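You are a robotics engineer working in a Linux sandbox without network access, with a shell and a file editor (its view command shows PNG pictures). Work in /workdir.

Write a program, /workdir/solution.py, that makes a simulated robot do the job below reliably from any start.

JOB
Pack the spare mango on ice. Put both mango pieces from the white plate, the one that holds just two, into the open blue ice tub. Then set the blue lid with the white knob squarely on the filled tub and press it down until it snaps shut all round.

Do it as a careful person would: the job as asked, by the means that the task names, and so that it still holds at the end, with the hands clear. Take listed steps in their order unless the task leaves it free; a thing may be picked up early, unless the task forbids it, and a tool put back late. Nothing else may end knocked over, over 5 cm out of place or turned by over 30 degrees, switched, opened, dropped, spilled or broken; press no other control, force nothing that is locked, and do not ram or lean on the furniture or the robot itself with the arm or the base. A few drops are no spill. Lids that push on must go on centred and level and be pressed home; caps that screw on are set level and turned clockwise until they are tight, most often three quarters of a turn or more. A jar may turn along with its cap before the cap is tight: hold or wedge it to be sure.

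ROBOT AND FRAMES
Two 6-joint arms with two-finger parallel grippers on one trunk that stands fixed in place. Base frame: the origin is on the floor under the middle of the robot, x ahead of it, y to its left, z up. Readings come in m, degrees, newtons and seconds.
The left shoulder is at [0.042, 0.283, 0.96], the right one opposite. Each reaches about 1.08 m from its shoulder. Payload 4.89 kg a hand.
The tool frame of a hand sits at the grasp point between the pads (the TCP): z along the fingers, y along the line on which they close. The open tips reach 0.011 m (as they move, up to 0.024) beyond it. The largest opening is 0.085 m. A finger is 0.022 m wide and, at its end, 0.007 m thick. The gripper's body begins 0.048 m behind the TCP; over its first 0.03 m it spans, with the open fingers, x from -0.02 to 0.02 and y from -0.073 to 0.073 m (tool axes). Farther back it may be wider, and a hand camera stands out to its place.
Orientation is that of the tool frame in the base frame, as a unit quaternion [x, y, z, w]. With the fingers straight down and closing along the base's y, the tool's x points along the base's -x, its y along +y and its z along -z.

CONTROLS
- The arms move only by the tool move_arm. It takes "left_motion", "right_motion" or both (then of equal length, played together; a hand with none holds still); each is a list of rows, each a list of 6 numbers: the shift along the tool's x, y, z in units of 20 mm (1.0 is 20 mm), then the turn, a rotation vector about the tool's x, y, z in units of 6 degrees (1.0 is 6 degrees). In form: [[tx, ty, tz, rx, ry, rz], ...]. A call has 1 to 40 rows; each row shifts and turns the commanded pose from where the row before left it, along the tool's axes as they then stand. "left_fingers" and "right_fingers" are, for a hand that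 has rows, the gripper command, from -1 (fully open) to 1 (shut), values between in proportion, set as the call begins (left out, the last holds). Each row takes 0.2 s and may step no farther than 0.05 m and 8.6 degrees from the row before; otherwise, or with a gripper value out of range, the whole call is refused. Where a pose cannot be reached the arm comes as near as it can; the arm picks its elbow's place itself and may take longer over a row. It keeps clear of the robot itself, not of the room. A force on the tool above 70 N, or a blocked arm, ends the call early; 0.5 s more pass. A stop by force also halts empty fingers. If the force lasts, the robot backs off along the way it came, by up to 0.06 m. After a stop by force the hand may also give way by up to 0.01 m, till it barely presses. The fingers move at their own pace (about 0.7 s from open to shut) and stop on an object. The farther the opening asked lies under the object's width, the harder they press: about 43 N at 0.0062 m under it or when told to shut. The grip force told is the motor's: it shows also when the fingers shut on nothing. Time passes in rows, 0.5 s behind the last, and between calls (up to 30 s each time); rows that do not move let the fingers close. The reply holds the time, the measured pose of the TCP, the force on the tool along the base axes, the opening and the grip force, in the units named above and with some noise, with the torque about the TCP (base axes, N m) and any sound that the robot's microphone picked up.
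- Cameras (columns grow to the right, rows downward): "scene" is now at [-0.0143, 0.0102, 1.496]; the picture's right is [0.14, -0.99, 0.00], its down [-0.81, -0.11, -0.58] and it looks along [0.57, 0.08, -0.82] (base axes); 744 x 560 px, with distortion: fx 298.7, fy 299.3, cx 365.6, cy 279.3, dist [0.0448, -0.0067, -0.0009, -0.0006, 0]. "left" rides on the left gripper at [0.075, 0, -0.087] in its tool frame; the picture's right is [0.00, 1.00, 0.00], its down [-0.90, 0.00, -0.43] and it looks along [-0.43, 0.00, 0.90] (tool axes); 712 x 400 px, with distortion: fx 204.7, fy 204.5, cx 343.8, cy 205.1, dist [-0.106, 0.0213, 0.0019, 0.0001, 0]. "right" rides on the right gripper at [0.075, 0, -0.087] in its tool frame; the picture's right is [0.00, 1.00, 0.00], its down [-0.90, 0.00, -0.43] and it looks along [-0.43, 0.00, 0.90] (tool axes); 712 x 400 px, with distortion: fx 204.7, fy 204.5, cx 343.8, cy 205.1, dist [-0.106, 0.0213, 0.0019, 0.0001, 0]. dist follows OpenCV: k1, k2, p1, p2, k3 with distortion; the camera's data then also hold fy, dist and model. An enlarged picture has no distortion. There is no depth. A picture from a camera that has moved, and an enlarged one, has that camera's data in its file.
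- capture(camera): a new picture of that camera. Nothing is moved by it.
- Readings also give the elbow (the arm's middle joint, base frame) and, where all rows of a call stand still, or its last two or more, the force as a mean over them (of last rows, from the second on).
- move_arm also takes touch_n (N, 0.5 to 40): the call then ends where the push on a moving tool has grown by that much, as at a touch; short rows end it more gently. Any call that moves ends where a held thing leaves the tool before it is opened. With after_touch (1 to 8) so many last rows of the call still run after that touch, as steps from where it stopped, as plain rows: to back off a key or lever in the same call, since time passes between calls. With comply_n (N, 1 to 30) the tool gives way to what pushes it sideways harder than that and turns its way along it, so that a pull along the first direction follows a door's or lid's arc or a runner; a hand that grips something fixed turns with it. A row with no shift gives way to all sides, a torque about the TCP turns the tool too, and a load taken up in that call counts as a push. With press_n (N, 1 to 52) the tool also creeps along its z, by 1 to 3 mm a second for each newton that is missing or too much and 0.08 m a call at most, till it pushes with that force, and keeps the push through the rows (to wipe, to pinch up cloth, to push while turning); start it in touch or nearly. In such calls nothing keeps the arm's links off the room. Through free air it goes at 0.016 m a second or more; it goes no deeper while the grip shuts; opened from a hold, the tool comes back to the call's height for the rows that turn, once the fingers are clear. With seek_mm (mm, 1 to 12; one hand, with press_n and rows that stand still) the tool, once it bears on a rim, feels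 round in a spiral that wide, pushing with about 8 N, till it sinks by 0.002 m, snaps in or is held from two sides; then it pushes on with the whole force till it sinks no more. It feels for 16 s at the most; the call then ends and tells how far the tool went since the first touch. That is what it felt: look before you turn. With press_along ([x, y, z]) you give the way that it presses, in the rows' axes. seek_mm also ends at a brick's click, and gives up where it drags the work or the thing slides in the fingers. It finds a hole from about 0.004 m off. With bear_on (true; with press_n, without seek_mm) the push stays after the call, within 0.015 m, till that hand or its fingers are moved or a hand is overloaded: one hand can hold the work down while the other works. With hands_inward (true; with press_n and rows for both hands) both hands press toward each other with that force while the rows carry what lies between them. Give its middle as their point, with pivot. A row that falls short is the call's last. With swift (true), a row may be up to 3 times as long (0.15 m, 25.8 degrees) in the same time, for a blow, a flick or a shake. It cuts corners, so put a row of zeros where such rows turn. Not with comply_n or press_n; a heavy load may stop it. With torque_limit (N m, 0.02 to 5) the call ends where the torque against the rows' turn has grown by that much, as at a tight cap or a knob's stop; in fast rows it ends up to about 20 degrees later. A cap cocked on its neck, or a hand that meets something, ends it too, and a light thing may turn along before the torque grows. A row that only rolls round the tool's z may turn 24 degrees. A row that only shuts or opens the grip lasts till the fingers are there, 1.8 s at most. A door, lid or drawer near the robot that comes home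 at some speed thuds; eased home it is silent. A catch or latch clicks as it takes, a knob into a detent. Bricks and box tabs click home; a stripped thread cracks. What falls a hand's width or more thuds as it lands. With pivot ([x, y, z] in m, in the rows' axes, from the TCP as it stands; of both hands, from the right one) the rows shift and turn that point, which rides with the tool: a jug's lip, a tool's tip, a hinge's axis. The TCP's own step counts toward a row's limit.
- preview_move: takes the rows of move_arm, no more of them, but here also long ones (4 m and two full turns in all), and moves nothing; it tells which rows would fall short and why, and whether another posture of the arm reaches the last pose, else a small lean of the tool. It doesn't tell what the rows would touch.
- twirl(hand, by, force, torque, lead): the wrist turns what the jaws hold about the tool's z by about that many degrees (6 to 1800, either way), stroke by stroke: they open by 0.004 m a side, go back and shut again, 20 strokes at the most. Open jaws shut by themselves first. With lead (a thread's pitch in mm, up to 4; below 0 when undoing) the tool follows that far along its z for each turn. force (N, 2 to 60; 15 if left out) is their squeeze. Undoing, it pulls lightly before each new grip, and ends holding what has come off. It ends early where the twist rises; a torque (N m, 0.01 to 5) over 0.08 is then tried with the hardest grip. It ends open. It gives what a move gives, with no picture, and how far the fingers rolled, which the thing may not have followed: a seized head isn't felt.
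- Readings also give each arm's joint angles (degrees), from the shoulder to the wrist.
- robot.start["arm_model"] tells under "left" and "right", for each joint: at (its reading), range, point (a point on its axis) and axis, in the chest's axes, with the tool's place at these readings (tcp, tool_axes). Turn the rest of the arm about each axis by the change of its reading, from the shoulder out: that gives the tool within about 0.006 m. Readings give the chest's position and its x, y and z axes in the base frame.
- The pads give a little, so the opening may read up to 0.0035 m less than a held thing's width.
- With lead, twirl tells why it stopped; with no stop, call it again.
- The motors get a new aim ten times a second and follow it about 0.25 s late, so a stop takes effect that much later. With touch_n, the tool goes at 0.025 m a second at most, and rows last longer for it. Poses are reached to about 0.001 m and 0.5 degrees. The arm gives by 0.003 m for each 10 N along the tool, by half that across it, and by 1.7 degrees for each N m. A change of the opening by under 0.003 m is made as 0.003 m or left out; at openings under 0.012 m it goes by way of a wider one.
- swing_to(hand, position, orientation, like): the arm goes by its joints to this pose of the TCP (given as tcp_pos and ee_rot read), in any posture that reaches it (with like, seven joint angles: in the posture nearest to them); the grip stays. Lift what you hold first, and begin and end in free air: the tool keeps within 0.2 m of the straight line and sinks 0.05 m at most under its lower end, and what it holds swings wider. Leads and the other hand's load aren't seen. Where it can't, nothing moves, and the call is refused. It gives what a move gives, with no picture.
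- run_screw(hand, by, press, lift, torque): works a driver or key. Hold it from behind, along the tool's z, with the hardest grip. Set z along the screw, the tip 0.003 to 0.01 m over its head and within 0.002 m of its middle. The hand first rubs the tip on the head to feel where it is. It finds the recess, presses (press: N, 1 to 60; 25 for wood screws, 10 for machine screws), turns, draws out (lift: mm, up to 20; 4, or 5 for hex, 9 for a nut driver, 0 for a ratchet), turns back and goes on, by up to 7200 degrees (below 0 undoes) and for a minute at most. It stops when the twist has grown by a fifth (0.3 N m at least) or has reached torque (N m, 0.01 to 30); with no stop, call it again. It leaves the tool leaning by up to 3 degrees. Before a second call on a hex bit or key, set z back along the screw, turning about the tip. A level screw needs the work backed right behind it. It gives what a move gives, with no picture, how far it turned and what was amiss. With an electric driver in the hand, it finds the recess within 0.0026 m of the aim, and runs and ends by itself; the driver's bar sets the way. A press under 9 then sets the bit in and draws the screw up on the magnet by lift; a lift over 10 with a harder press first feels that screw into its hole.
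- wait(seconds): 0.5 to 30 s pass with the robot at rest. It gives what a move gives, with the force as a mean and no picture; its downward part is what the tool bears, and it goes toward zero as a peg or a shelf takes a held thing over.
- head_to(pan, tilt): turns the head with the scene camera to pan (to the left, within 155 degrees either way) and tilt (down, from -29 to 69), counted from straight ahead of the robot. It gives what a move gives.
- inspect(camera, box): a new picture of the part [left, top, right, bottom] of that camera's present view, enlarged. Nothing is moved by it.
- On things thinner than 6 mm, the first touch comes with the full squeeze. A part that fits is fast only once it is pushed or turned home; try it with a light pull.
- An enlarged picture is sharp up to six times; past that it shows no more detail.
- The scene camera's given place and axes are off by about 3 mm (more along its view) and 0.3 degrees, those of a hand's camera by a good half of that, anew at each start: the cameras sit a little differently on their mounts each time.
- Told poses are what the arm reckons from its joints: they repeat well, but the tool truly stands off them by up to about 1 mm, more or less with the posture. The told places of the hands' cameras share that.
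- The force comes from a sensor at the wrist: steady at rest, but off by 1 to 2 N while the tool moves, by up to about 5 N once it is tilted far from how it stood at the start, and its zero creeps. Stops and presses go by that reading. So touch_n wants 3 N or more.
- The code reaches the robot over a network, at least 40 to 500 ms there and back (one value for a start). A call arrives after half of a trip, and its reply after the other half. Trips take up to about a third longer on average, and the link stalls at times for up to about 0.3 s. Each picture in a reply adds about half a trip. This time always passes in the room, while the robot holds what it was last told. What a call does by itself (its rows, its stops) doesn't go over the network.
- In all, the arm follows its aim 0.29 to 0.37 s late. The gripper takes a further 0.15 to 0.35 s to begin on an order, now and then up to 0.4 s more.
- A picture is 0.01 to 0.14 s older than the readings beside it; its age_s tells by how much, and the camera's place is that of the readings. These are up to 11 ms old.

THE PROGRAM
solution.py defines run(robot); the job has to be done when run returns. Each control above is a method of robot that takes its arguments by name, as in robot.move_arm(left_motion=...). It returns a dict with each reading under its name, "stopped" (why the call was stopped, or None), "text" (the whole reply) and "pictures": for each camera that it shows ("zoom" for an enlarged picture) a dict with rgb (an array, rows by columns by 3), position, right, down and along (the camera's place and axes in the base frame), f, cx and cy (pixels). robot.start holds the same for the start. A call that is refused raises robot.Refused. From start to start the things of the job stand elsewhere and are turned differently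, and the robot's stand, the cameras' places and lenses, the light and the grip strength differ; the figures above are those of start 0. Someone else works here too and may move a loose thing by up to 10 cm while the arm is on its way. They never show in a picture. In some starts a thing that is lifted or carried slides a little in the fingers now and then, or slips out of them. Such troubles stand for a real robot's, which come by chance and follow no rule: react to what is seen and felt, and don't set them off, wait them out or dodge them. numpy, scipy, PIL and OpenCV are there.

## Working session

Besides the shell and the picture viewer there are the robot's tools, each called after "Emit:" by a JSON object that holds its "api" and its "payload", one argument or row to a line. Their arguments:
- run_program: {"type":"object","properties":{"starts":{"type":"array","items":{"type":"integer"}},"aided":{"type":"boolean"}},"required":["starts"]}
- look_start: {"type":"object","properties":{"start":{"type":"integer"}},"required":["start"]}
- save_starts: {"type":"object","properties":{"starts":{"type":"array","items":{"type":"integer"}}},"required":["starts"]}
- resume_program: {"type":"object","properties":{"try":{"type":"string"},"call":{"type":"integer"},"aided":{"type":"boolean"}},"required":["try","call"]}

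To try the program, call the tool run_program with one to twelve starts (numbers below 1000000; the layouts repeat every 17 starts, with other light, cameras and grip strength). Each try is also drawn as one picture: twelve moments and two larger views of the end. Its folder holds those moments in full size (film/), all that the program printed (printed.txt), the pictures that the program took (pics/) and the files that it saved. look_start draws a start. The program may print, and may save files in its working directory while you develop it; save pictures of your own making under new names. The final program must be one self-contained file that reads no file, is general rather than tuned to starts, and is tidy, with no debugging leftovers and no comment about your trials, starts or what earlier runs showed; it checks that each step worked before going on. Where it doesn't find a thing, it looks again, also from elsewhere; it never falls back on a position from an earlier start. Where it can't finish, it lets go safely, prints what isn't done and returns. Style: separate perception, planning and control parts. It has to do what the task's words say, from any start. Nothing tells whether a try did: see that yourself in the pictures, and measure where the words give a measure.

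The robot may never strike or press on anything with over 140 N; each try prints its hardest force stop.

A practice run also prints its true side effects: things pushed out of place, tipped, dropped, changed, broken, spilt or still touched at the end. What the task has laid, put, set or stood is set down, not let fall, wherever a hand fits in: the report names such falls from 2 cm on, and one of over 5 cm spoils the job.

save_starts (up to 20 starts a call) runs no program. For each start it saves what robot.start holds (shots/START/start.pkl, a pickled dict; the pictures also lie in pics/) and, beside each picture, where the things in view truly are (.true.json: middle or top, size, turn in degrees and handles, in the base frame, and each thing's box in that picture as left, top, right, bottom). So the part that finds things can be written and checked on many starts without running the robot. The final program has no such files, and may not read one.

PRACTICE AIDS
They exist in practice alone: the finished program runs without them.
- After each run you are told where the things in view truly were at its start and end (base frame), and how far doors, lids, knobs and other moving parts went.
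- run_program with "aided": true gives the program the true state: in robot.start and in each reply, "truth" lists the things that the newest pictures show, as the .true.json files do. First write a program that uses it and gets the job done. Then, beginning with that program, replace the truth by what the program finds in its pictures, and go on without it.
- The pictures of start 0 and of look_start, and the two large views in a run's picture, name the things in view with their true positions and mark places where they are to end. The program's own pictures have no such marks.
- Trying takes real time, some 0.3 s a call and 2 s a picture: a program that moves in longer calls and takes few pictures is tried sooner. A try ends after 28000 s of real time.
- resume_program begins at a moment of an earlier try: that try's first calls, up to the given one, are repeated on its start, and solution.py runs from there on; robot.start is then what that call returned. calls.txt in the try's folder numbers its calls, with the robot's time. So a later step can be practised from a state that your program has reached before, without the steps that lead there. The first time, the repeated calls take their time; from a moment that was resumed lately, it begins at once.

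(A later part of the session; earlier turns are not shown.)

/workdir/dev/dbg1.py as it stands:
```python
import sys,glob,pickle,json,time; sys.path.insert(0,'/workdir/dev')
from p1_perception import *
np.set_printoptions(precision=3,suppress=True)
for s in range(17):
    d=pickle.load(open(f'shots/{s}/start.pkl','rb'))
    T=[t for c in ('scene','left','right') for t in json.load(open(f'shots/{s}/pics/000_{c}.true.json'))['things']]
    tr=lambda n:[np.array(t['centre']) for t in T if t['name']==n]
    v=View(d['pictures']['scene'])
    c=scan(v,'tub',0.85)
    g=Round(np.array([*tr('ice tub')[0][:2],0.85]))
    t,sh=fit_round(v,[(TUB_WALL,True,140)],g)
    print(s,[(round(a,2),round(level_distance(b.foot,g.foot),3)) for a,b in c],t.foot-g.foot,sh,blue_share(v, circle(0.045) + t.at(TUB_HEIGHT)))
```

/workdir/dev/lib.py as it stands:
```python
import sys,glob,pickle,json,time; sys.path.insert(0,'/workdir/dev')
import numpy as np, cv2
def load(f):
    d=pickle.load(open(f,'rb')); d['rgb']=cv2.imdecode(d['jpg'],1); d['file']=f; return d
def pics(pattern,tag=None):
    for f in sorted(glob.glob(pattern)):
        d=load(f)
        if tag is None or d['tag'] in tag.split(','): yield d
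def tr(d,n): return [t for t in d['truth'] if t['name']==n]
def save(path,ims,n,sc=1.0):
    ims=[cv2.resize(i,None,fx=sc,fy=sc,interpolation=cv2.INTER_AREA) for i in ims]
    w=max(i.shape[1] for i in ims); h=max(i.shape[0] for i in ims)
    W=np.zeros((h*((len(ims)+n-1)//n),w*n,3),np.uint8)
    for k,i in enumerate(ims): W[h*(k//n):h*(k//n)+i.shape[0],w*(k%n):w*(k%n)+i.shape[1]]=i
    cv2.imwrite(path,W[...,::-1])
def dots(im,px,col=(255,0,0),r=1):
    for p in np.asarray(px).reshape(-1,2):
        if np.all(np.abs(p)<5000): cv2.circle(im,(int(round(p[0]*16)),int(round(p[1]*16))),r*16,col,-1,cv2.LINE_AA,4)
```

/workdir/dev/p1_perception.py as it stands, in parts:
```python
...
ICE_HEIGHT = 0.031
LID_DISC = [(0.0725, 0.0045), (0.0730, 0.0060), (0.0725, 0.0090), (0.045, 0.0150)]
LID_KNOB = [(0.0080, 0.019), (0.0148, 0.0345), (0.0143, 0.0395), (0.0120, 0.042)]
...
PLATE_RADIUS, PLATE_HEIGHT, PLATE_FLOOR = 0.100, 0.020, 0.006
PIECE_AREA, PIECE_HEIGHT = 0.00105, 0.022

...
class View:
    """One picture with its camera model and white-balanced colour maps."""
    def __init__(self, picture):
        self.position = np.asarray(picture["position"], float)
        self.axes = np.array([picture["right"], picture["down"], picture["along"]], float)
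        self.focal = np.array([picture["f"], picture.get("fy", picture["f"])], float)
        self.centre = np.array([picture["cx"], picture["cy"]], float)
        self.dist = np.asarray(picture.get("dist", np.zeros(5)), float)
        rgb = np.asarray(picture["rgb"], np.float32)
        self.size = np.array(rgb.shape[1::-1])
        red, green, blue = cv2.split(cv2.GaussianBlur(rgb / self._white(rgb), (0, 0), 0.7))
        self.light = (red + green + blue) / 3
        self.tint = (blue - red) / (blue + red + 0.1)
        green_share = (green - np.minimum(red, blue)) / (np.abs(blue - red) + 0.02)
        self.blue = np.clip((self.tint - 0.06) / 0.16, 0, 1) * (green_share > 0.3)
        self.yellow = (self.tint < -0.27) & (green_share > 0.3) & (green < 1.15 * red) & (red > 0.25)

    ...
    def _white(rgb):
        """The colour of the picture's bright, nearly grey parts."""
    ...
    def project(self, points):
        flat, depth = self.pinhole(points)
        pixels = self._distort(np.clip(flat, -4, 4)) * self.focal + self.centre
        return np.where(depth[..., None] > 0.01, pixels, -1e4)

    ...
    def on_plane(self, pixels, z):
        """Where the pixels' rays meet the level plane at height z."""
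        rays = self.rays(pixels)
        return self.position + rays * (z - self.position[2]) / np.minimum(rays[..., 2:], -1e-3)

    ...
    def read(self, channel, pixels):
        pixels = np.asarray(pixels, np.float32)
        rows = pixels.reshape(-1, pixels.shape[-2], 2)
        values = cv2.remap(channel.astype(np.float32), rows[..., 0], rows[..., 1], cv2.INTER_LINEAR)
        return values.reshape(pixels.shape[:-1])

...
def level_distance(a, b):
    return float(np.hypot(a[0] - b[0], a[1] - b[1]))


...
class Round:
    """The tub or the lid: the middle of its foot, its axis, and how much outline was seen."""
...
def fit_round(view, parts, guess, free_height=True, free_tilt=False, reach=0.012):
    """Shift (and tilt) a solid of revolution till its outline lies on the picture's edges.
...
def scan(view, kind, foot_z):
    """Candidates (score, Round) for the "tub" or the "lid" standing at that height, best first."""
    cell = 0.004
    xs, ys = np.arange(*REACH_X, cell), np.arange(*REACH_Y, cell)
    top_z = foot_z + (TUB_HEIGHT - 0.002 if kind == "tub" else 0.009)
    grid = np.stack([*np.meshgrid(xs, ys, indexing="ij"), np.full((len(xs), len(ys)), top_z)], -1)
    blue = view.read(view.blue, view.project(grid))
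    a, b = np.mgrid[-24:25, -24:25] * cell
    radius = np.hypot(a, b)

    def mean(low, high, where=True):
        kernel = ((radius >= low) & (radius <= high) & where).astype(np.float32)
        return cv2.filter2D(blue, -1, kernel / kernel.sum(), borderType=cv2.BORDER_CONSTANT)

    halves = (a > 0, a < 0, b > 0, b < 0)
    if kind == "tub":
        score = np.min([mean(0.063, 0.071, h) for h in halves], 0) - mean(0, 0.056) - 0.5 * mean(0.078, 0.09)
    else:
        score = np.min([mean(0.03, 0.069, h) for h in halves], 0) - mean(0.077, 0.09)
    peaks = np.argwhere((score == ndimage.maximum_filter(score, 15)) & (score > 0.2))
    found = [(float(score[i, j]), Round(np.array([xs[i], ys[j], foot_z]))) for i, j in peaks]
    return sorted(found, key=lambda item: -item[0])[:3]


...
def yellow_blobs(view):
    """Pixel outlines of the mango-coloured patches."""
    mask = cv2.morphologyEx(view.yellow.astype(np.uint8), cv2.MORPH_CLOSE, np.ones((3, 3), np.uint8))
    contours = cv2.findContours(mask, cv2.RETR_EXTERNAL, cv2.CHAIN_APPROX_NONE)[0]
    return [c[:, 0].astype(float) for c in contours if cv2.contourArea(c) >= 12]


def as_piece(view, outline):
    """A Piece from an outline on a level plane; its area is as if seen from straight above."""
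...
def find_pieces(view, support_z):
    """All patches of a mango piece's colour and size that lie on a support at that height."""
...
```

View /tmp/a.png

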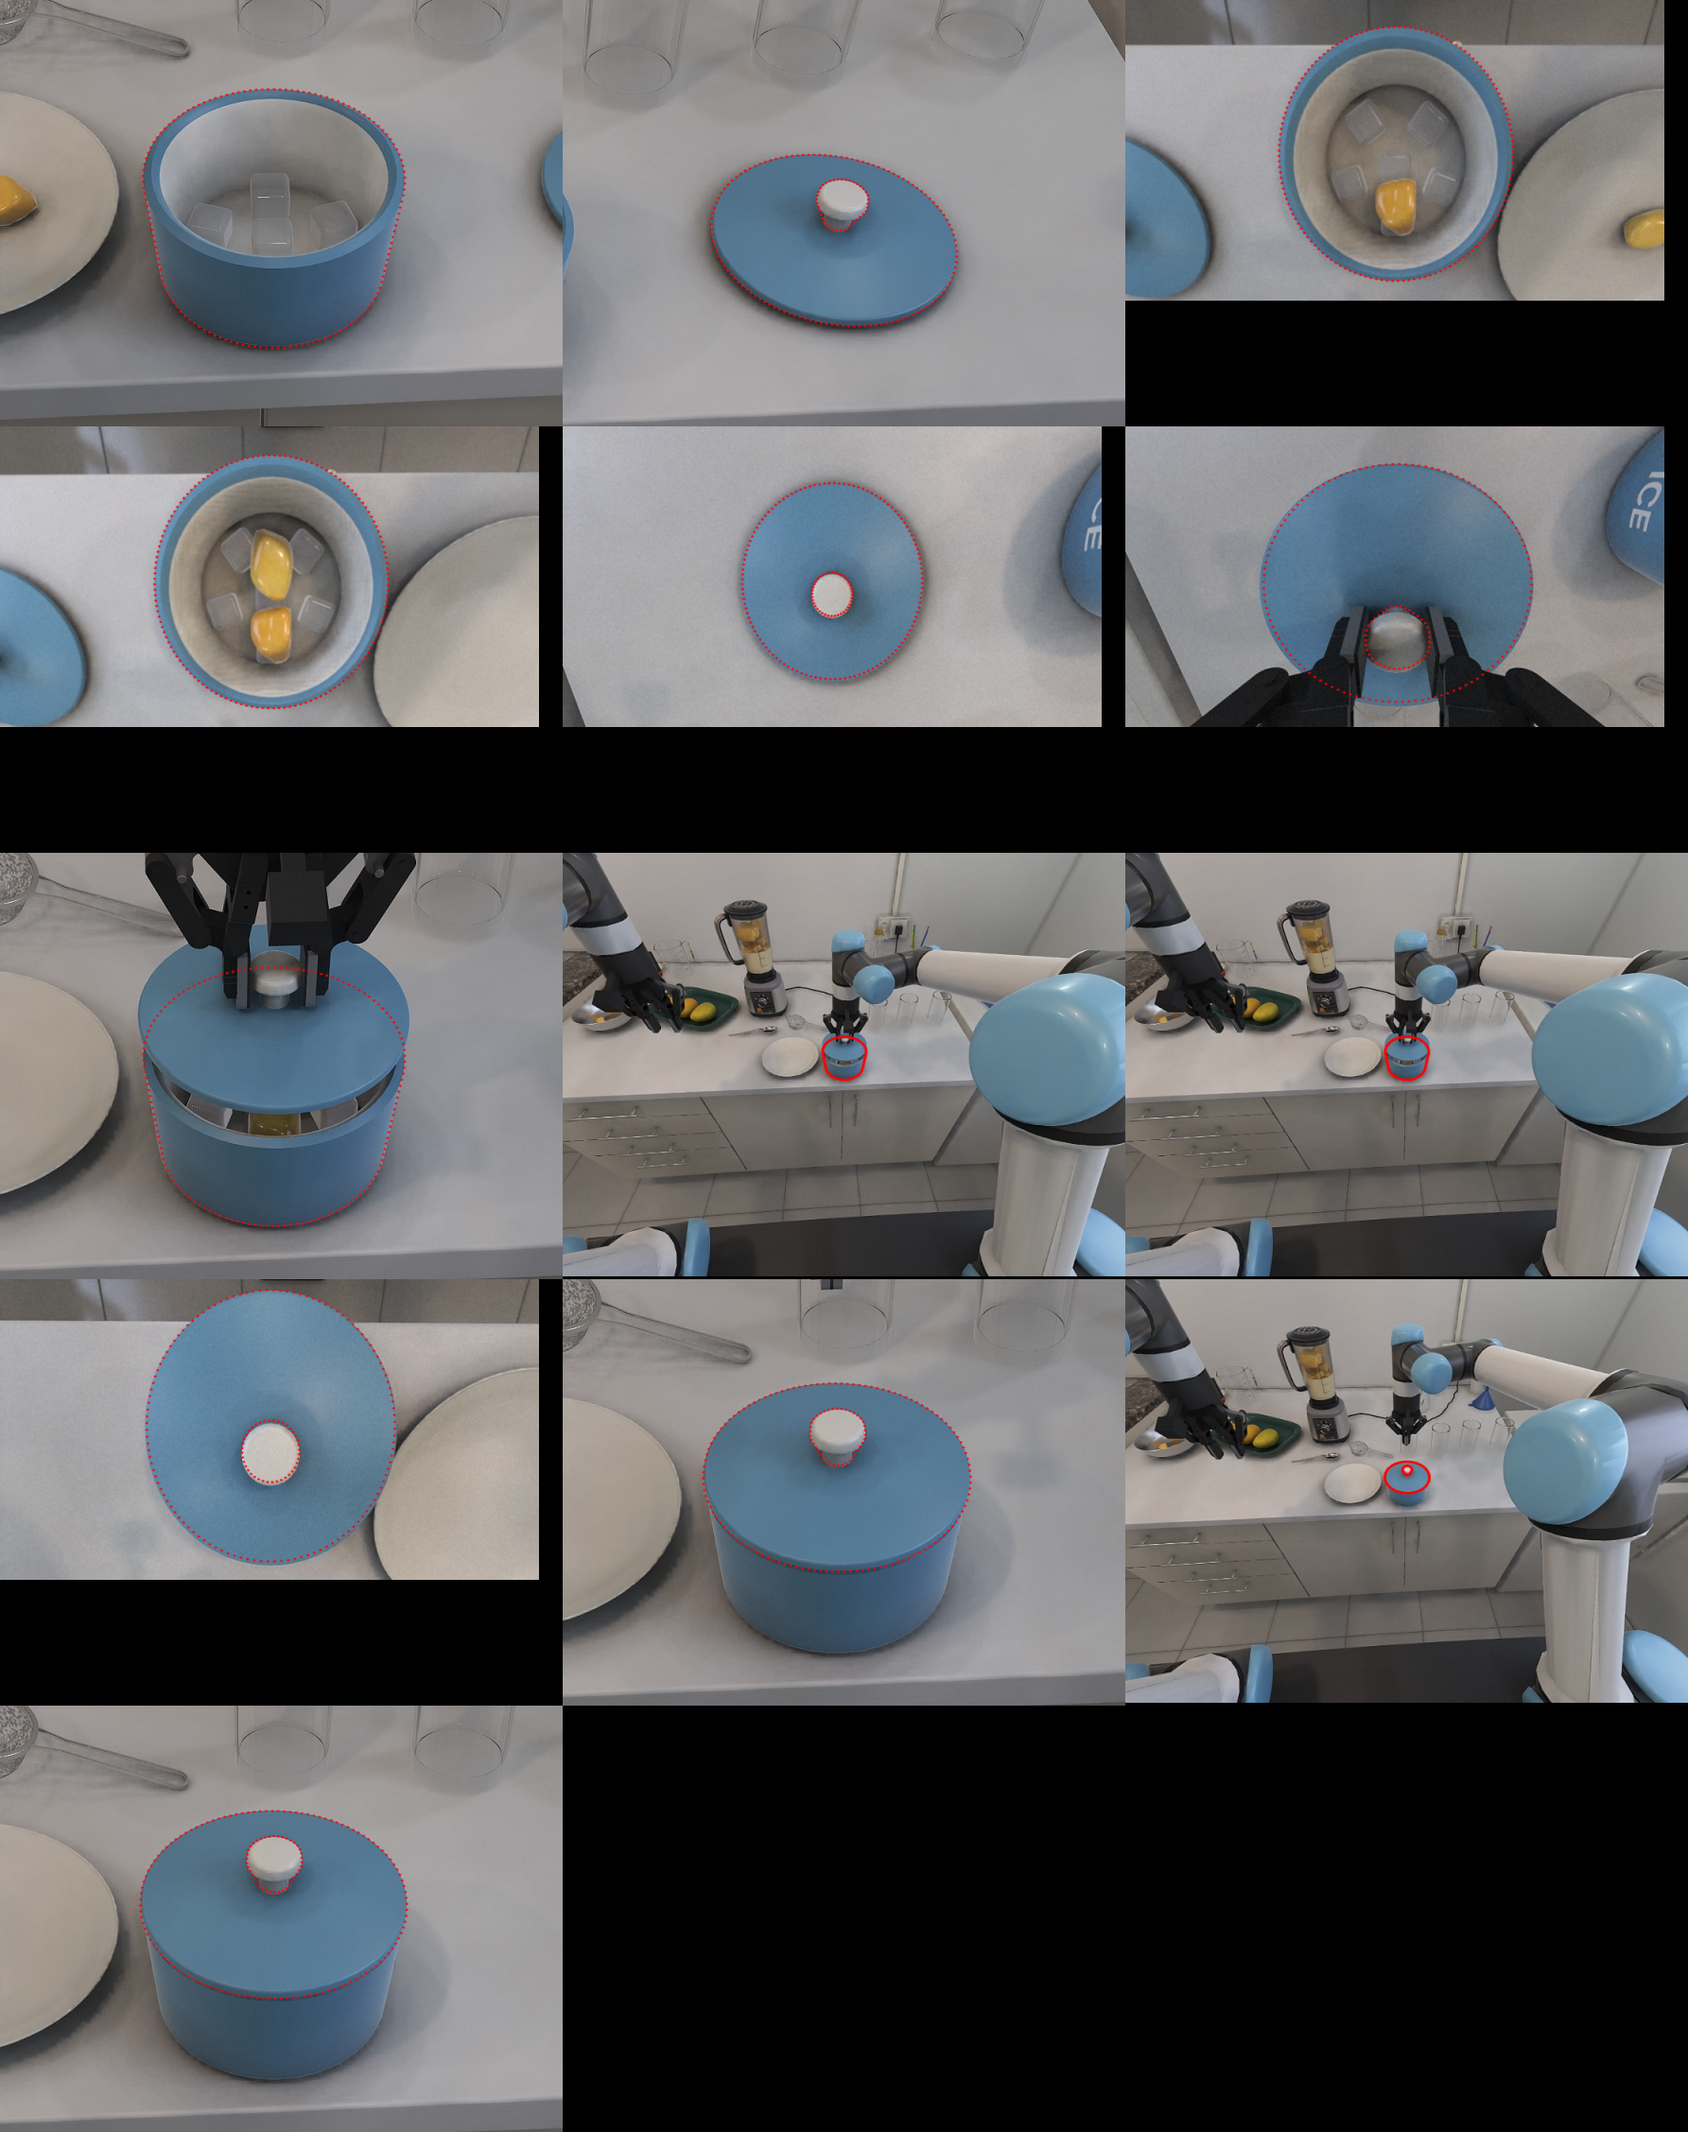

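```bash
cd /workdir; cat > dev/dbg3.py <<'E'
from lib import *
from p1_perception import *
np.set_printoptions(precision=1,suppress=True,linewidth=200)
ims=[]
for d in pics('runs/010_start*/pic_*.pkl','top_mango,near_mango,top_tub'):
    v=View(d); tag=d['tag']
    ps=find_pieces(v,0.881 if tag=='top_tub' else 0.856)
    im=d['rgb'].copy(); o=''
    for p in ps:
        T=tr(d,'mango piece')
        if not T: continue
        t=min(T,key=lambda t:level_distance(t['centre'],p.centre))
        dots(im,v.project(p.outline[::8]),(0,0,255))
        res=[]
        for yaw in range(-180,0,2):
            a=np.radians(yaw); loc=(p.outline-p.centre)[:,:2]@np.array([[np.cos(a),-np.sin(a)],[np.sin(a),np.cos(a)]])
            u=loc[np.abs(loc[:,0])<=0.011]; res.append((np.ptp(u[:,1]),np.ptp(loc[:,1]),yaw))
        b=min(res); c=min(res,key=lambda r:r[1])
        o+=' | %s a%.2f pad %.1f@%d cal %.1f@%d ty%d'%((p.centre-t['centre'])[:2]*1000,p.area*1e3,b[0]*1e3,b[2],c[1]*1e3,c[2],t['yaw'])
    print(d['file'][9:23],tag,'%.3f'%v.position[2],o)
    if 'start2' in d['file'] : ims.append(im)
for d in pics('runs/010_start2/pic_*.pkl','lifted,over_tub'):
    v=View(d); im=d['rgb'].copy()
    for b in yellow_blobs(v): dots(im,b[::3],(0,0,255))
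    ims.append(im)
save('/tmp/a.png',ims,3,0.7)
E
python3 dev/dbg3.py | sort -k2,2 -s | awk 'NR%2==1 || /top_mango/'
```

```text
start1/pic_009 near_mango 1.017  | [-0.1  2.9] a0.81 pad 28.5@-94 cal 28.5@-94 ty-91 | [ 1.4 -2.5] a0.77 pad 26.1@-88 cal 26.1@-88 ty-90
start1/pic_038 near_mango 1.016  | [ 1.1 -0.2] a0.80 pad 25.1@-80 cal 25.1@-80 ty-90
start2/pic_009 near_mango 1.016  | [-2.6  3. ] a0.85 pad 29.1@-94 cal 29.1@-94 ty-91 | [-1.2 -0.1] a0.80 pad 27.1@-90 cal 27.1@-90 ty-90
start2/pic_038 near_mango 1.016  | [-1.4  0.4] a0.85 pad 26.3@-84 cal 26.3@-84 ty-90
start3/pic_009 near_mango 1.017  | [-0.2  5.9] a0.80 pad 27.9@-94 cal 27.9@-94 ty-91 | [1.3 0. ] a0.75 pad 25.8@-90 cal 25.8@-90 ty-90
start3/pic_038 near_mango 1.015  | [0.5 2.9] a0.79 pad 25.8@-86 cal 25.8@-86 ty-90
start4/pic_009 near_mango 1.017  | [-1.   3.8] a0.83 pad 28.6@-90 cal 28.6@-90 ty-91 | [ 0.6 -0.9] a0.77 pad 26.4@-88 cal 26.4@-88 ty-90
start4/pic_038 near_mango 1.016  | [-0.5  2.1] a0.77 pad 25.7@-84 cal 25.7@-84 ty-90
start5/pic_009 near_mango 1.017  | [-0.9  2.8] a0.81 pad 28.1@-94 cal 28.1@-94 ty-91 | [ 0.4 -1.8] a0.80 pad 26.1@-86 cal 26.1@-86 ty-90
start5/pic_038 near_mango 1.017  | [0.1 0.2] a0.85 pad 25.9@-82 cal 25.9@-82 ty-90
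start6/pic_009 near_mango 1.016  | [-1.5  4.8] a0.80 pad 28.8@-94 cal 28.8@-94 ty-91 | [-0.  -0.6] a0.76 pad 26.4@-90 cal 26.4@-90 ty-90
start6/pic_040 near_mango 1.017  | [-0.7  1.3] a0.83 pad 25.8@-84 cal 25.8@-84 ty-90
start1/pic_007 top_mango 1.065  | [ 0.6 -0.1] a0.91 pad 29.3@-94 cal 29.3@-94 ty-91
start1/pic_036 top_mango 1.066  | [ 2.  -3.3] a0.83 pad 27.4@-86 cal 27.4@-86 ty-90
start2/pic_007 top_mango 1.066  | [-2.3  1.7] a0.94 pad 29.4@-94 cal 29.4@-94 ty-91
start2/pic_036 top_mango 1.067  | [-0.8 -1. ] a0.83 pad 27.6@-82 cal 27.6@-82 ty-90
start3/pic_007 top_mango 1.066  | [0.6 3. ] a0.89 pad 28.7@-94 cal 28.7@-94 ty-91
start3/pic_036 top_mango 1.067  | [ 1.4 -0.4] a0.81 pad 27.2@-80 cal 27.2@-80 ty-90
start4/pic_007 top_mango 1.067  | [-0.1  1.6] a0.92 pad 29.2@-94 cal 29.2@-94 ty-91
start4/pic_036 top_mango 1.067  | [ 1.3 -1.7] a0.82 pad 27.4@-84 cal 27.4@-84 ty-90
start5/pic_007 top_mango 1.066  | [0.1 0.7] a0.90 pad 28.8@-94 cal 28.8@-94 ty-91
start5/pic_036 top_mango 1.067  | [ 1.  -2.9] a0.84 pad 27.2@-84 cal 27.2@-84 ty-90
start6/pic_007 top_mango 1.067  | [-0.9  1.7] a0.90 pad 28.9@-94 cal 28.9@-94 ty-91
start6/pic_038 top_mango 1.067  | [ 0.4 -1.9] a0.80 pad 27.3@-82 cal 27.3@-82 ty-90
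start1/pic_032 top_tub 1.127  | [-1.3  1. ] a0.88 pad 29.2@-178 cal 29.2@-178 ty2
start2/pic_032 top_tub 1.126  | [-6.8 -2.1] a0.71 pad 26.4@-178 cal 26.4@-178 ty5
start3/pic_032 top_tub 1.127  | [-5.3 -0.3] a0.85 pad 28.2@-2 cal 28.2@-2 ty3
start4/pic_032 top_tub 1.127  | [-2.3 -1.4] a0.86 pad 29.3@-178 cal 29.3@-178 ty6
start5/pic_032 top_tub 1.127  | [-2.  -0.5] a0.84 pad 28.8@-178 cal 28.8@-178 ty4
start6/pic_034 top_tub 1.127  | [-2. -2.] a0.87 pad 28.1@-180 cal 28.1@-180 ty1
```

View /tmp/a.png

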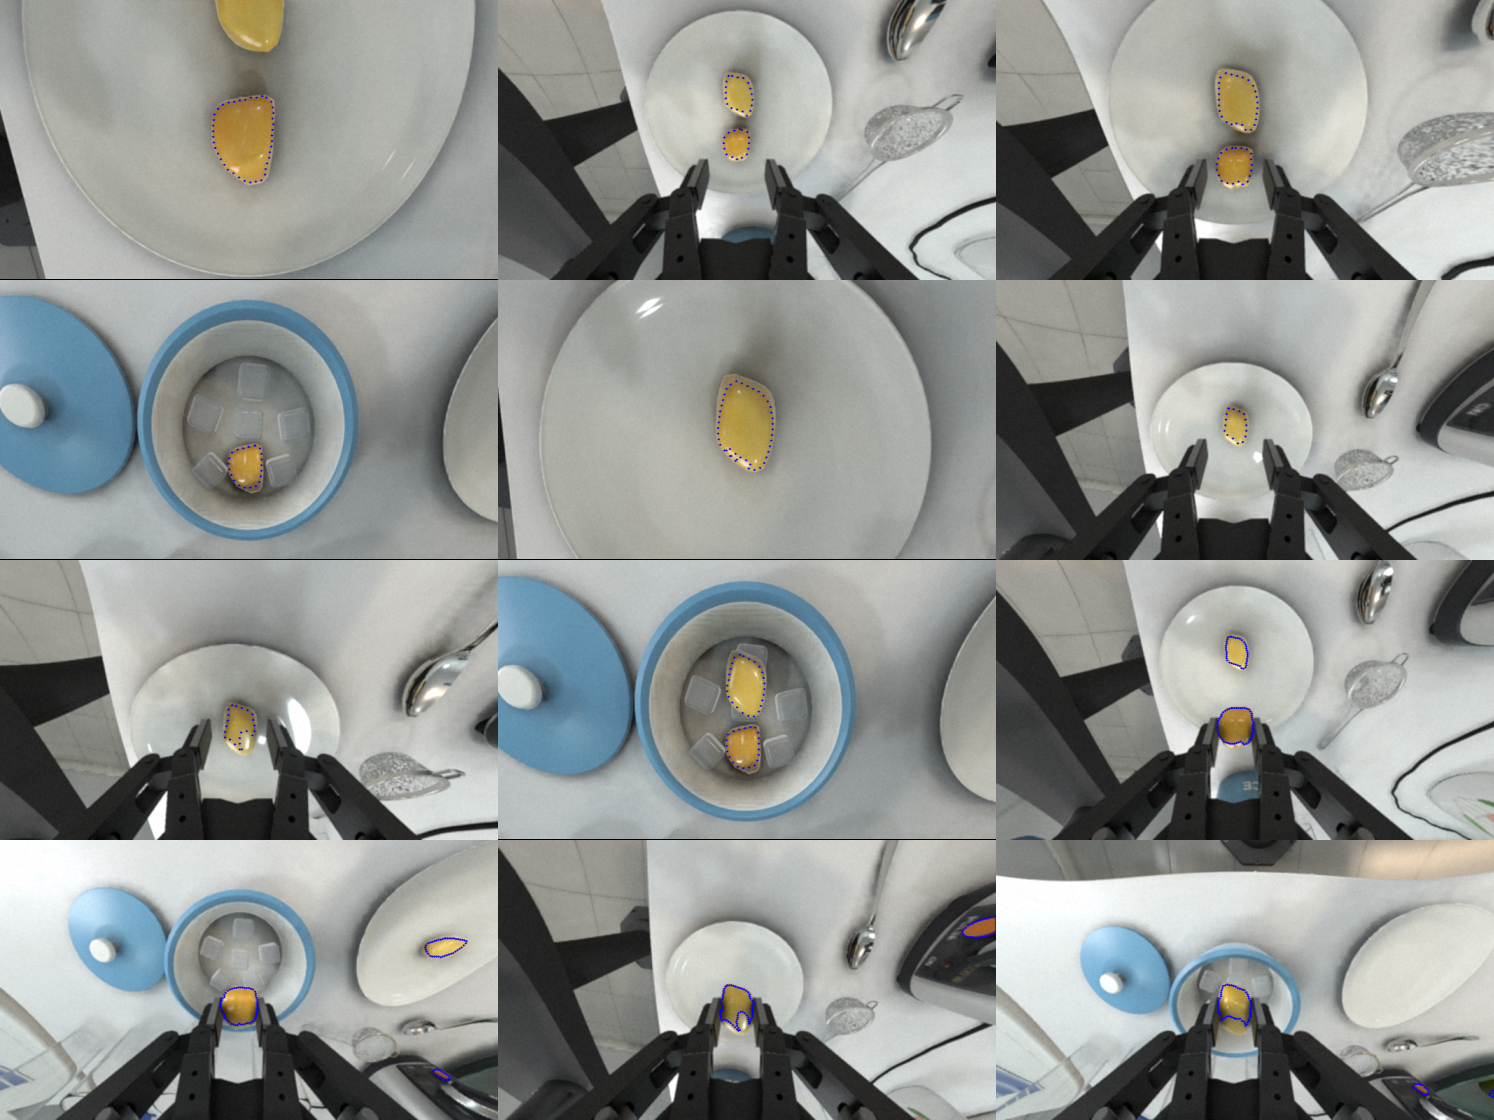

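```bash
cd /workdir; cat > dev/dbg4.py <<'E'
from lib import *
from p1_perception import *
import collections
np.set_printoptions(precision=2,suppress=True,linewidth=200)
st=collections.defaultdict(list)
def alld():
    for d in pics('runs/010_start*/pic_*.pkl','top_mango,near_mango,top_tub,lifted,over_tub'): yield d
    for s in range(17):
        D=pickle.load(open(f'shots/{s}/start.pkl','rb'))
        for c in ('scene','left','right'):
            d=dict(D['pictures'][c]); d['truth']=json.load(open(f'shots/{s}/pics/000_{c}.true.json'))['things']; d['tag']='s_'+('scene' if c=='scene' else 'hand'); d['file']=str(s); yield d
for d in alld():
    v=View(d); rgb=d['rgb'].astype(np.float32); rgb=cv2.GaussianBlur(rgb/v._white(rgb),(0,0),0.7)
    T=[t for t in tr(d,'mango piece') if t['centre'][2]<1.0 and abs(t['centre'][1])<0.33]
    px=[v.project(np.array(t['centre'])) for t in T]
    for b in yellow_blobs(v):
        m=np.zeros(rgb.shape[:2],np.uint8); cv2.fillPoly(m,[b.astype(np.int32)],1)
        ours=any(cv2.pointPolygonTest(b.astype(np.float32),tuple(map(float,p)),True)>-4 for p in px)
        pc=as_piece(v,v.on_plane(b,0.867))
        if not ours and not(0.0002<pc.area<0.0026 and 0.25<pc.centre[0]<1.0 and abs(pc.centre[1])<0.5): continue
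        c=np.median(rgb[m>0],0); k=int(np.sqrt(m.sum())*0.25)+2
        ring=(cv2.dilate(m,np.ones((4*k+1,4*k+1),np.uint8))>0)&(cv2.dilate(m,np.ones((2*k+1,2*k+1),np.uint8))==0)
        st[(ours,d['tag'])].append([(c[2]-c[0])/(c[2]+c[0]+.1),(c[1]-c[2])/(c[0]-c[2]+.02),c[0],np.median(v.light[ring]),np.percentile(v.tint[ring],10),pc.area*1e3])
        if not ours and d['tag']=='s_hand': print(d['file'],pc.centre,np.array(st[(ours,d['tag'])][-1]))
for k in sorted(st):
    a=np.array(st[k]); print(k,len(a),a.min(0),a.max(0))
E
python3 dev/dbg4.py
```

```text
0 [0.95 0.33 0.87] [-0.41  0.39  0.52  0.24 -0.02  0.28]
1 [0.95 0.28 0.87] [-0.35  0.36  0.6   0.3  -0.04  0.22]
3 [0.89 0.33 0.87] [-0.36  0.39  0.72  0.29 -0.02  0.22]
4 [0.89 0.33 0.87] [-0.36  0.39  0.6   0.25 -0.02  0.2 ]
6 [0.89 0.37 0.87] [-0.43  0.39  0.68  0.26 -0.01  0.24]
9 [0.9  0.29 0.87] [-0.38  0.4   0.56  0.29 -0.02  0.26]
13 [0.95 0.28 0.87] [-0.38  0.42  0.72  0.33 -0.01  0.23]
(False, 'lifted') 6 [-0.52  0.39  0.75  0.25 -0.02  0.35] [-0.48  0.41  0.82  0.27 -0.01  0.43]
(False, 'over_tub') 9 [-0.44  0.38  0.54  0.22 -0.04  0.21] [-0.36  0.41  0.6   0.26 -0.    0.43]
(False, 's_hand') 7 [-0.43  0.36  0.52  0.24 -0.04  0.2 ] [-0.35  0.42  0.72  0.33 -0.01  0.28]
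(False, 's_scene') 7 [-0.41  0.35  0.57  0.24 -0.03  0.23] [-0.35  0.45  0.73  0.27 -0.01  0.32]
(False, 'top_mango') 4 [-0.38  0.71  1.01  0.82 -0.06  0.38] [-0.35  0.73  1.1   0.85 -0.05  0.46]
(True, 'lifted') 18 [-0.47  0.61  0.72  0.49 -0.03  0.73] [-0.35  0.73  1.09  0.95 -0.01  2.84]
(True, 'near_mango') 36 [-0.47  0.6   0.78  0.65 -0.07  0.6 ] [-0.35  0.74  1.03  0.97 -0.01  0.87]
(True, 'over_tub') 18 [-0.47  0.62  0.64  0.53 -0.04  0.64] [-0.31  0.73  1.1   0.97 -0.    2.96]
(True, 's_hand') 68 [-0.43  0.6   0.99  0.85 -0.22  0.33] [-0.3   0.79  1.47  1.21 -0.02  0.79]
(True, 's_scene') 34 [-0.44  0.61  1.    0.89 -0.08  0.59] [-0.35  0.73  1.24  1.14 -0.03  0.84]
(True, 'top_mango') 14 [-0.46  0.62  0.95  0.8  -0.06  0.41] [-0.35  0.72  1.05  0.95 -0.01  0.94]
(True, 'top_tub') 19 [-0.47  0.6   1.    0.52 -0.34  0.66] [-0.36  0.71  1.22  0.96 -0.04  1.07]
```

```bash
cd /workdir; python3 - <<'E'
import re
s=open('dev/p1_perception.py').read()
s=s.replace("LID_DISC = [(0.0725, 0.0045), (0.0730, 0.0060), (0.0725, 0.0090), (0.045, 0.0150)]","LID_DISC = [(0.0730, 0.0045), (0.0735, 0.0060), (0.0730, 0.0090), (0.045, 0.0150)]")
s=s.replace("PIECE_AREA, PIECE_HEIGHT = 0.00105, 0.022","PIECE_AREA, PIECE_HEIGHT = 0.00088, 0.022")
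s=s.replace("self.yellow = (self.tint < -0.27) & (green_share > 0.3) & (green < 1.15 * red) & (red > 0.25)","self.yellow = (self.tint < -0.24) & (green_share > 0.5) & (green < 1.05 * red) & (red > 0.25)")
s=s.replace("score = np.min([mean(0.063, 0.071, h) for h in halves], 0) - mean(0, 0.056) - 0.5 * mean(0.078, 0.09)","score = np.min([mean(0.063, 0.071, h) for h in halves], 0) - 1.5 * mean(0, 0.054)")
s=s.replace("(score > 0.2))","(score > 0.15))")
open('dev/p1_perception.py','w').write(s)
E
python3 dev/dbg1.py; python3 dev/ev1.py
cat > dev/dbg5.py <<'E'
from lib import *
from p1_perception import *
np.set_printoptions(precision=1,suppress=True,linewidth=200)
for d in pics('runs/010_start*/pic_*.pkl','scene_lid,top_lid,near_lid,held_lid,top_set,scene_end'):
    v=View(d); tag=d['tag']
    if not tr(d,'ice tub lid'): continue
    t=tr(d,'ice tub lid')[0]; g=Round(np.array(t['centre'])-[0,0,0.021]); parts=[(LID_DISC, True, 120), (LID_KNOB, False, 40)]
    b,sh=fit_round(v,parts,g,free_tilt=True)
    print(d['file'][9:23],tag,(b.foot-g.foot)*1000,np.round(sh,2)*100,np.degrees(b.axis[:2]),t['tilt'])
E
python3 dev/dbg5.py | sort -k2,2 -s
```

```text
0 [(0.39, 0.008)] [ 0.003  0.002 -0.006] [0.7357142857142858] 0.0
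1 [(0.52, 0.009)] [ 0.002  0.008 -0.004] [0.7857142857142857] 0.0
2 [(0.28, 0.004)] [-0.005  0.003  0.004] [0.6785714285714286] 0.0
3 [(0.55, 0.005)] [0.002 0.003 0.003] [0.85] 0.0
4 [(0.43, 0.008), (0.18, 0.123)] [0.003 0.004 0.003] [0.75] 0.0
5 [(0.51, 0.007)] [0.001 0.005 0.001] [0.9071428571428571] 0.0
6 [(0.42, 0.01), (0.18, 0.125)] [0.003 0.001 0.007] [0.7714285714285715] 0.0
7 [(0.46, 0.007)] [-0.002 -0.001 -0.002] [0.7357142857142858] 0.0
8 [(0.4, 0.008)] [ 0.004 -0.002  0.002] [0.6785714285714286] 0.0
9 [(0.47, 0.009)] [ 0.003  0.005 -0.005] [0.7785714285714286] 0.0
10 [(0.27, 0.007)] [-0.005  0.001 -0.001] [0.6857142857142857] 0.0
11 [(0.17, 0.01), (0.17, 0.122)] [0.006 0.    0.002] [0.5928571428571429] 0.0
12 [(0.35, 0.006)] [ 0.005 -0.001  0.004] [0.7142857142857143] 0.0
13 [(0.29, 0.009)] [ 0.008 -0.002 -0.   ] [0.6928571428571428] 0.0
14 [(0.43, 0.006)] [0.003 0.002 0.002] [0.8142857142857143] 0.0
15 [(0.31, 0.005)] [ 0.011 -0.002 -0.005] [0.7142857142857143] 0.0
16 [(0.53, 0.008)] [-0.002  0.001 -0.003] [0.8571428571428571] 0.0
0 z0.844 0.7s tub [3.5 2.1] 0.74 lid [-0.4  2.5] 1.00 all 2 pair 7/0.92 4/0.91 plate [ 3. -3.] 0.144
1 z0.846 0.7s tub [2.3 7.8] 0.79 lid [2.2 7.6] 1.00 all 2 pair 12/1.01 9/0.98 plate [ 0. -3.] 0.155
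2 z0.854 0.7s tub [-5.   3.4] 0.68 lid [-8.5  5.3] 1.00 all 2 pair 7/0.98 7/0.98 plate [0. 0.] 0.159
3 z0.853 0.8s tub [2.4 3. ] 0.85 lid [1.2 3. ] 1.00 all 2 pair 4/0.94 7/0.96 plate [-3.  0.] 0.179
4 z0.853 0.7s tub [2.7 4.4] 0.75 lid [0.1 4.2] 1.00 all 2 pair 8/0.94 6/0.84 plate [ 0. -3.] 0.156
5 z0.851 0.8s tub [0.7 5.1] 0.91 lid [-0.6  5.7] 1.00 all 2 pair 9/0.93 7/0.95 plate [0. 0.] 0.122
6 z0.857 0.8s tub [3.  0.7] 0.77 lid [1.  1.1] 1.00 all 2 pair 6/0.97 3/0.94 plate [-3.  0.] 0.212
7 z0.848 0.7s tub [-1.6 -0.6] 0.74 lid [-4.3 -1.1] 1.00 all 2 pair 3/0.88 1/0.80 plate [ 0. -3.] 0.146
8 z0.852 0.8s tub [ 4.4 -1.6] 0.68 lid [ 4.5 -2.3] 1.00 all 2 pair 3/0.86 5/0.87 plate [ 0. -3.] 0.129
9 z0.845 0.9s tub [2.8 5.1] 0.78 lid [0.2 5.6] 1.00 all 2 pair 7/0.90 9/0.92 plate [0. 0.] 0.156
10 z0.849 0.9s tub [-5.4  1.5] 0.69 lid [-8.   1.4] 1.00 all 2 pair 7/0.96 6/0.90 plate [0. 0.] 0.128
11 z0.851 0.9s tub [6.8 0.3] 0.59 lid [ 5.  -2.7] 1.00 all 2 pair 6/0.89 9/0.95 plate [ 0. -3.] 0.109
12 z0.854 0.9s tub [ 5.5 -1.2] 0.71 lid [ 4.  -1.1] 1.00 all 2 pair 5/0.86 5/0.86 plate [ 0. -3.] 0.084
13 z0.850 0.9s tub [ 7.6 -1.6] 0.69 lid [ 7.  -1.5] 1.00 all 2 pair 8/0.87 6/0.83 plate [-3.  0.] 0.121
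14 z0.852 1.0s tub [3.3 1.5] 0.81 lid [1.  1.3] 1.00 all 2 pair 6/1.03 4/1.00 plate [0. 0.] 0.243
15 z0.845 0.8s tub [11.2 -2.2] 0.71 lid [ 9.6 -3. ] 1.00 all 2 pair 11/0.95 12/0.95 plate [0. 0.] 0.164
16 z0.847 0.8s tub [-2.4  1.1] 0.86 lid [-3.7  0.5] 1.00 all 2 pair 5/0.97 4/0.94 plate [0. 0.] 0.145
start1/pic_075 held_lid [-1.8  0.2  2.2] [86. 62.] [-0.4  0.1] 0
start2/pic_073 held_lid [ 1.4 -3.1  0.1] [76. 57.] [0.3 0.3] 1
start3/pic_075 held_lid [ 1.7 -0.6 -2. ] [80. 62.] [-0.2 -0. ] 0
start4/pic_073 held_lid [-0.1  2.3  0.5] [85. 62.] [-0.2 -0.1] 0
start5/pic_075 held_lid [ 0.1 -0.8  2.1] [86. 62.] [-0.4  0.2] 0
start6/pic_081 held_lid [ 0.5 -0.7  1.9] [85. 62.] [-0.5 -0.2] 0
start1/pic_071 near_lid [-2.5 -0.1  1.8] [ 88. 100.] [0.3 0. ] 0
start2/pic_069 near_lid [ 0.8 -3.  -0.7] [91. 80.] [ 0.6 -0. ] 0
start3/pic_071 near_lid [ 1.7 -0.9 -3. ] [ 88. 100.] [0.3 0. ] 0
start4/pic_069 near_lid [-1.3  2.6  0.2] [89. 92.] [0.5 0.1] 0
start5/pic_071 near_lid [-0.4 -1.1  0.7] [ 85. 100.] [0.  0.2] 0
start6/pic_077 near_lid [-0.1 -0.6  2.1] [ 90. 100.] [ 0.2 -0.1] 0
start1/pic_095 scene_end [ 1.3  7.3 -4.1] [62. 98.] [-0.2 -0. ] 0
start2/pic_093 scene_end [-2.4  2.4 -1.3] [62. 98.] [-0.1 -0.3] 0
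start3/pic_095 scene_end [1.5 2.5 1.2] [62. 98.] [-0.5  0. ] 0
start5/pic_094 scene_end [ 0.7  4.3 -0.5] [ 63. 100.] [-0.3 -0.3] 0
start6/pic_102 scene_end [4.9 0.4 3.9] [61. 95.] [-0.6 -0.3] 0
start1/pic_002 scene_lid [ 3.3  6.1 -5.4] [100.  95.] [-0.2  0.1] 0
start2/pic_002 scene_lid [-3.2  1.9 -3.1] [ 95. 100.] [-0.1 -0.3] 0
start3/pic_002 scene_lid [2.6 1.7 0.4] [100.  95.] [-0.3  0.1] 0
start4/pic_002 scene_lid [1.9 2.7 0.3] [100. 100.] [-0.1 -0. ] 0
start5/pic_002 scene_lid [ 0.8  3.8 -2.1] [ 96. 100.] [-0.3 -0.2] 0
start6/pic_002 scene_lid [ 4.7 -0.6  2.5] [100. 100.] [-0.5 -0.2] 0
start1/pic_069 top_lid [-2.4  0.1  2.8] [100. 100.] [-0.   0.1] 0
start2/pic_067 top_lid [ 0.4 -2.9  0.1] [100. 100.] [ 0.1 -0.5] 0
start3/pic_069 top_lid [ 1.2 -0.4 -1.9] [100. 100.] [-0.   0.1] 0
start4/pic_067 top_lid [-0.8  3.1  0.4] [100. 100.] [-0.   0.3] 0
start5/pic_069 top_lid [-0.2 -1.1  1.2] [100. 100.] [-0.2  0.2] 0
start6/pic_075 top_lid [ 0.3 -0.2  2.1] [100. 100.] [-0.3  0. ] 0
start1/pic_085 top_set [-1.9  0.3  2.2] [ 99. 100.] [0.1 0. ] 0
start2/pic_083 top_set [ 0.3 -3.  -0.6] [100. 100.] [-0.   0.1] 0
start3/pic_085 top_set [ 1.2 -0.4 -2.6] [100. 100.] [-0.   0.1] 0
start4/pic_083 top_set [-1.3  2.8  0. ] [100. 100.] [-0.  -0.1] 0
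start5/pic_085 top_set [-0.4 -0.6  0.6] [ 89. 100.] [-0.1  0.2] 0
start6/pic_091 top_set [ 0.1 -0.2  1.4] [ 98. 100.] [-0.3 -0.2] 0
```

```bash
cd /workdir; for s in 1 2 3 4 5 6; do echo "start $s"; grep -B7 "grip at" runs/010_start$s/printed.txt | sed -E 's/.* w([0-9.]+) g([0-9.]+).*/\1\/\2/' | tr '\n' ' '; echo; done; python3 - <<'E'
import json,glob,pickle,numpy as np
for s in range(17):
    T={ (t['name'],tuple(t['centre'])):t for c in ('scene','left','right') for t in json.load(open(f'shots/{s}/pics/000_{c}.true.json'))['things'] if 'centre' in t}
    d=pickle.load(open(f'shots/{s}/start.pkl','rb'))
    print(s,d['left_tcp_pos'],d['right_tcp_pos'],d['left_ee_rot']==[0,1,0,0],d['head pan, tilt'],[(t['centre'],t['size']) for t in T.values() if t['name']=='blender'][:1])
print(sorted({k[0] for k in T}))
import scipy; print(scipy.__version__)
E
```

```text
start 1
30.4/0.1 33.3/0.0 29.6/0.0 33.6/0.1 29.6/0.3 32.8/0.1 29.1/0.9 grip at 0.028499999999999998 -- 28.8/0.0 32.8/0.0 28.8/0.1 32.0/0.2 28.5/0.2 31.2/0.2 28.0/1.3 grip at 0.027499999999999997 
start 2
30.4/0.0 33.2/0.1 29.6/0.4 33.7/0.0 29.6/0.1 32.5/0.1 29.2/0.8 grip at 0.028499999999999998 -- 29.6/0.1 32.8/0.0 28.7/0.0 32.8/0.2 28.7/0.0 31.6/0.2 28.1/1.2 grip at 0.027999999999999997 
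start 3
30.4/0.1 33.2/0.0 29.6/0.2 33.6/0.0 29.6/0.0 32.8/0.0 29.2/1.0 grip at 0.028499999999999998 -- 28.8/0.1 32.8/0.1 28.8/0.0 31.6/0.1 28.0/0.7 31.2/0.1 28.0/2.2 grip at 0.027499999999999997 
start 4
30.4/0.0 33.2/0.1 29.6/0.6 33.6/0.0 29.6/0.2 32.4/0.1 29.2/1.2 grip at 0.028499999999999998 -- 29.6/0.0 32.4/0.1 28.4/0.0 32.4/0.1 28.4/0.0 31.6/0.0 28.0/1.3 grip at 0.027999999999999997 
start 5
30.5/0.2 33.2/0.2 29.7/0.2 33.2/0.1 29.7/0.5 32.4/0.2 29.2/1.3 grip at 0.028499999999999998 -- 28.9/0.0 32.7/0.1 28.9/0.0 31.6/0.1 28.1/0.5 32.1/0.1 28.1/1.2 grip at 0.027499999999999997 
start 6
29.6/0.3 33.6/0.1 29.6/0.1 32.8/0.0 29.3/0.5 31.9/0.0 29.3/1.7 grip at 0.027999999999999997 -- 28.1/0.4 31.9/0.1 28.4/0.1 31.3/0.1 36.8/0.6 30.7/0.0 27.5/1.3 grip at 0.026499999999999996 
0 [0.5136, 0.2246, 1.1656] [0.496, -0.261, 1.2337] True [8.1, 54.6] []
1 [0.4579, 0.1202, 1.1913] [0.5685, -0.3381, 1.1621] False [-2.8, 46.3] []
2 [0.3755, 0.0963, 1.2439] [0.5068, -0.3501, 1.2247] False [-16.7, 34.2] []
3 [0.4529, 0.1392, 1.2022] [0.4883, -0.2766, 1.205] False [-10.5, 46.5] []
4 [0.4453, 0.1622, 1.2088] [0.5246, -0.198, 1.207] True [4.1, 43.3] []
5 [0.3816, 0.0719, 1.2424] [0.4753, -0.2976, 1.1835] True [-1.4, 41.3] []
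6 [0.5547, 0.3285, 1.1423] [0.5316, -0.1779, 1.1881] True [-1.2, 36.2] []
7 [0.4493, 0.151, 1.2189] [0.4422, -0.1717, 1.2186] False [4.8, 47.6] []
8 [0.4496, 0.1503, 1.2407] [0.5101, -0.2309, 1.188] True [-11.4, 56.8] []
9 [0.4634, 0.1024, 1.1601] [0.5073, -0.3066, 1.2377] True [-8.5, 51.3] []
10 [0.5505, 0.224, 1.1913] [0.5088, -0.2346, 1.1674] False [5.6, 36.1] []
11 [0.4456, 0.1612, 1.2433] [0.5349, -0.2584, 1.1923] False [-13.1, 40.1] []
12 [0.4475, 0.1574, 1.228] [0.5093, -0.2346, 1.2257] True [-16.3, 44.2] []
13 [0.4608, 0.1118, 1.183] [0.5653, -0.2773, 1.1844] True [4.7, 38.1] []
14 [0.4908, 0.2709, 1.2456] [0.5254, -0.1953, 1.1552] True [3.3, 59.0] []
15 [0.4491, 0.1516, 1.2013] [0.4483, -0.1553, 1.2314] False [-13.6, 52.4] []
16 [0.5362, 0.163, 1.1483] [0.5864, -0.2369, 1.1685] True [0.8, 42.6] []
['blender speed dial', 'drinking glass', 'ice cube', 'ice tub', 'ice tub lid', 'mango piece', 'side plate', 'spoon', 'tea strainer']
1.16.1
```

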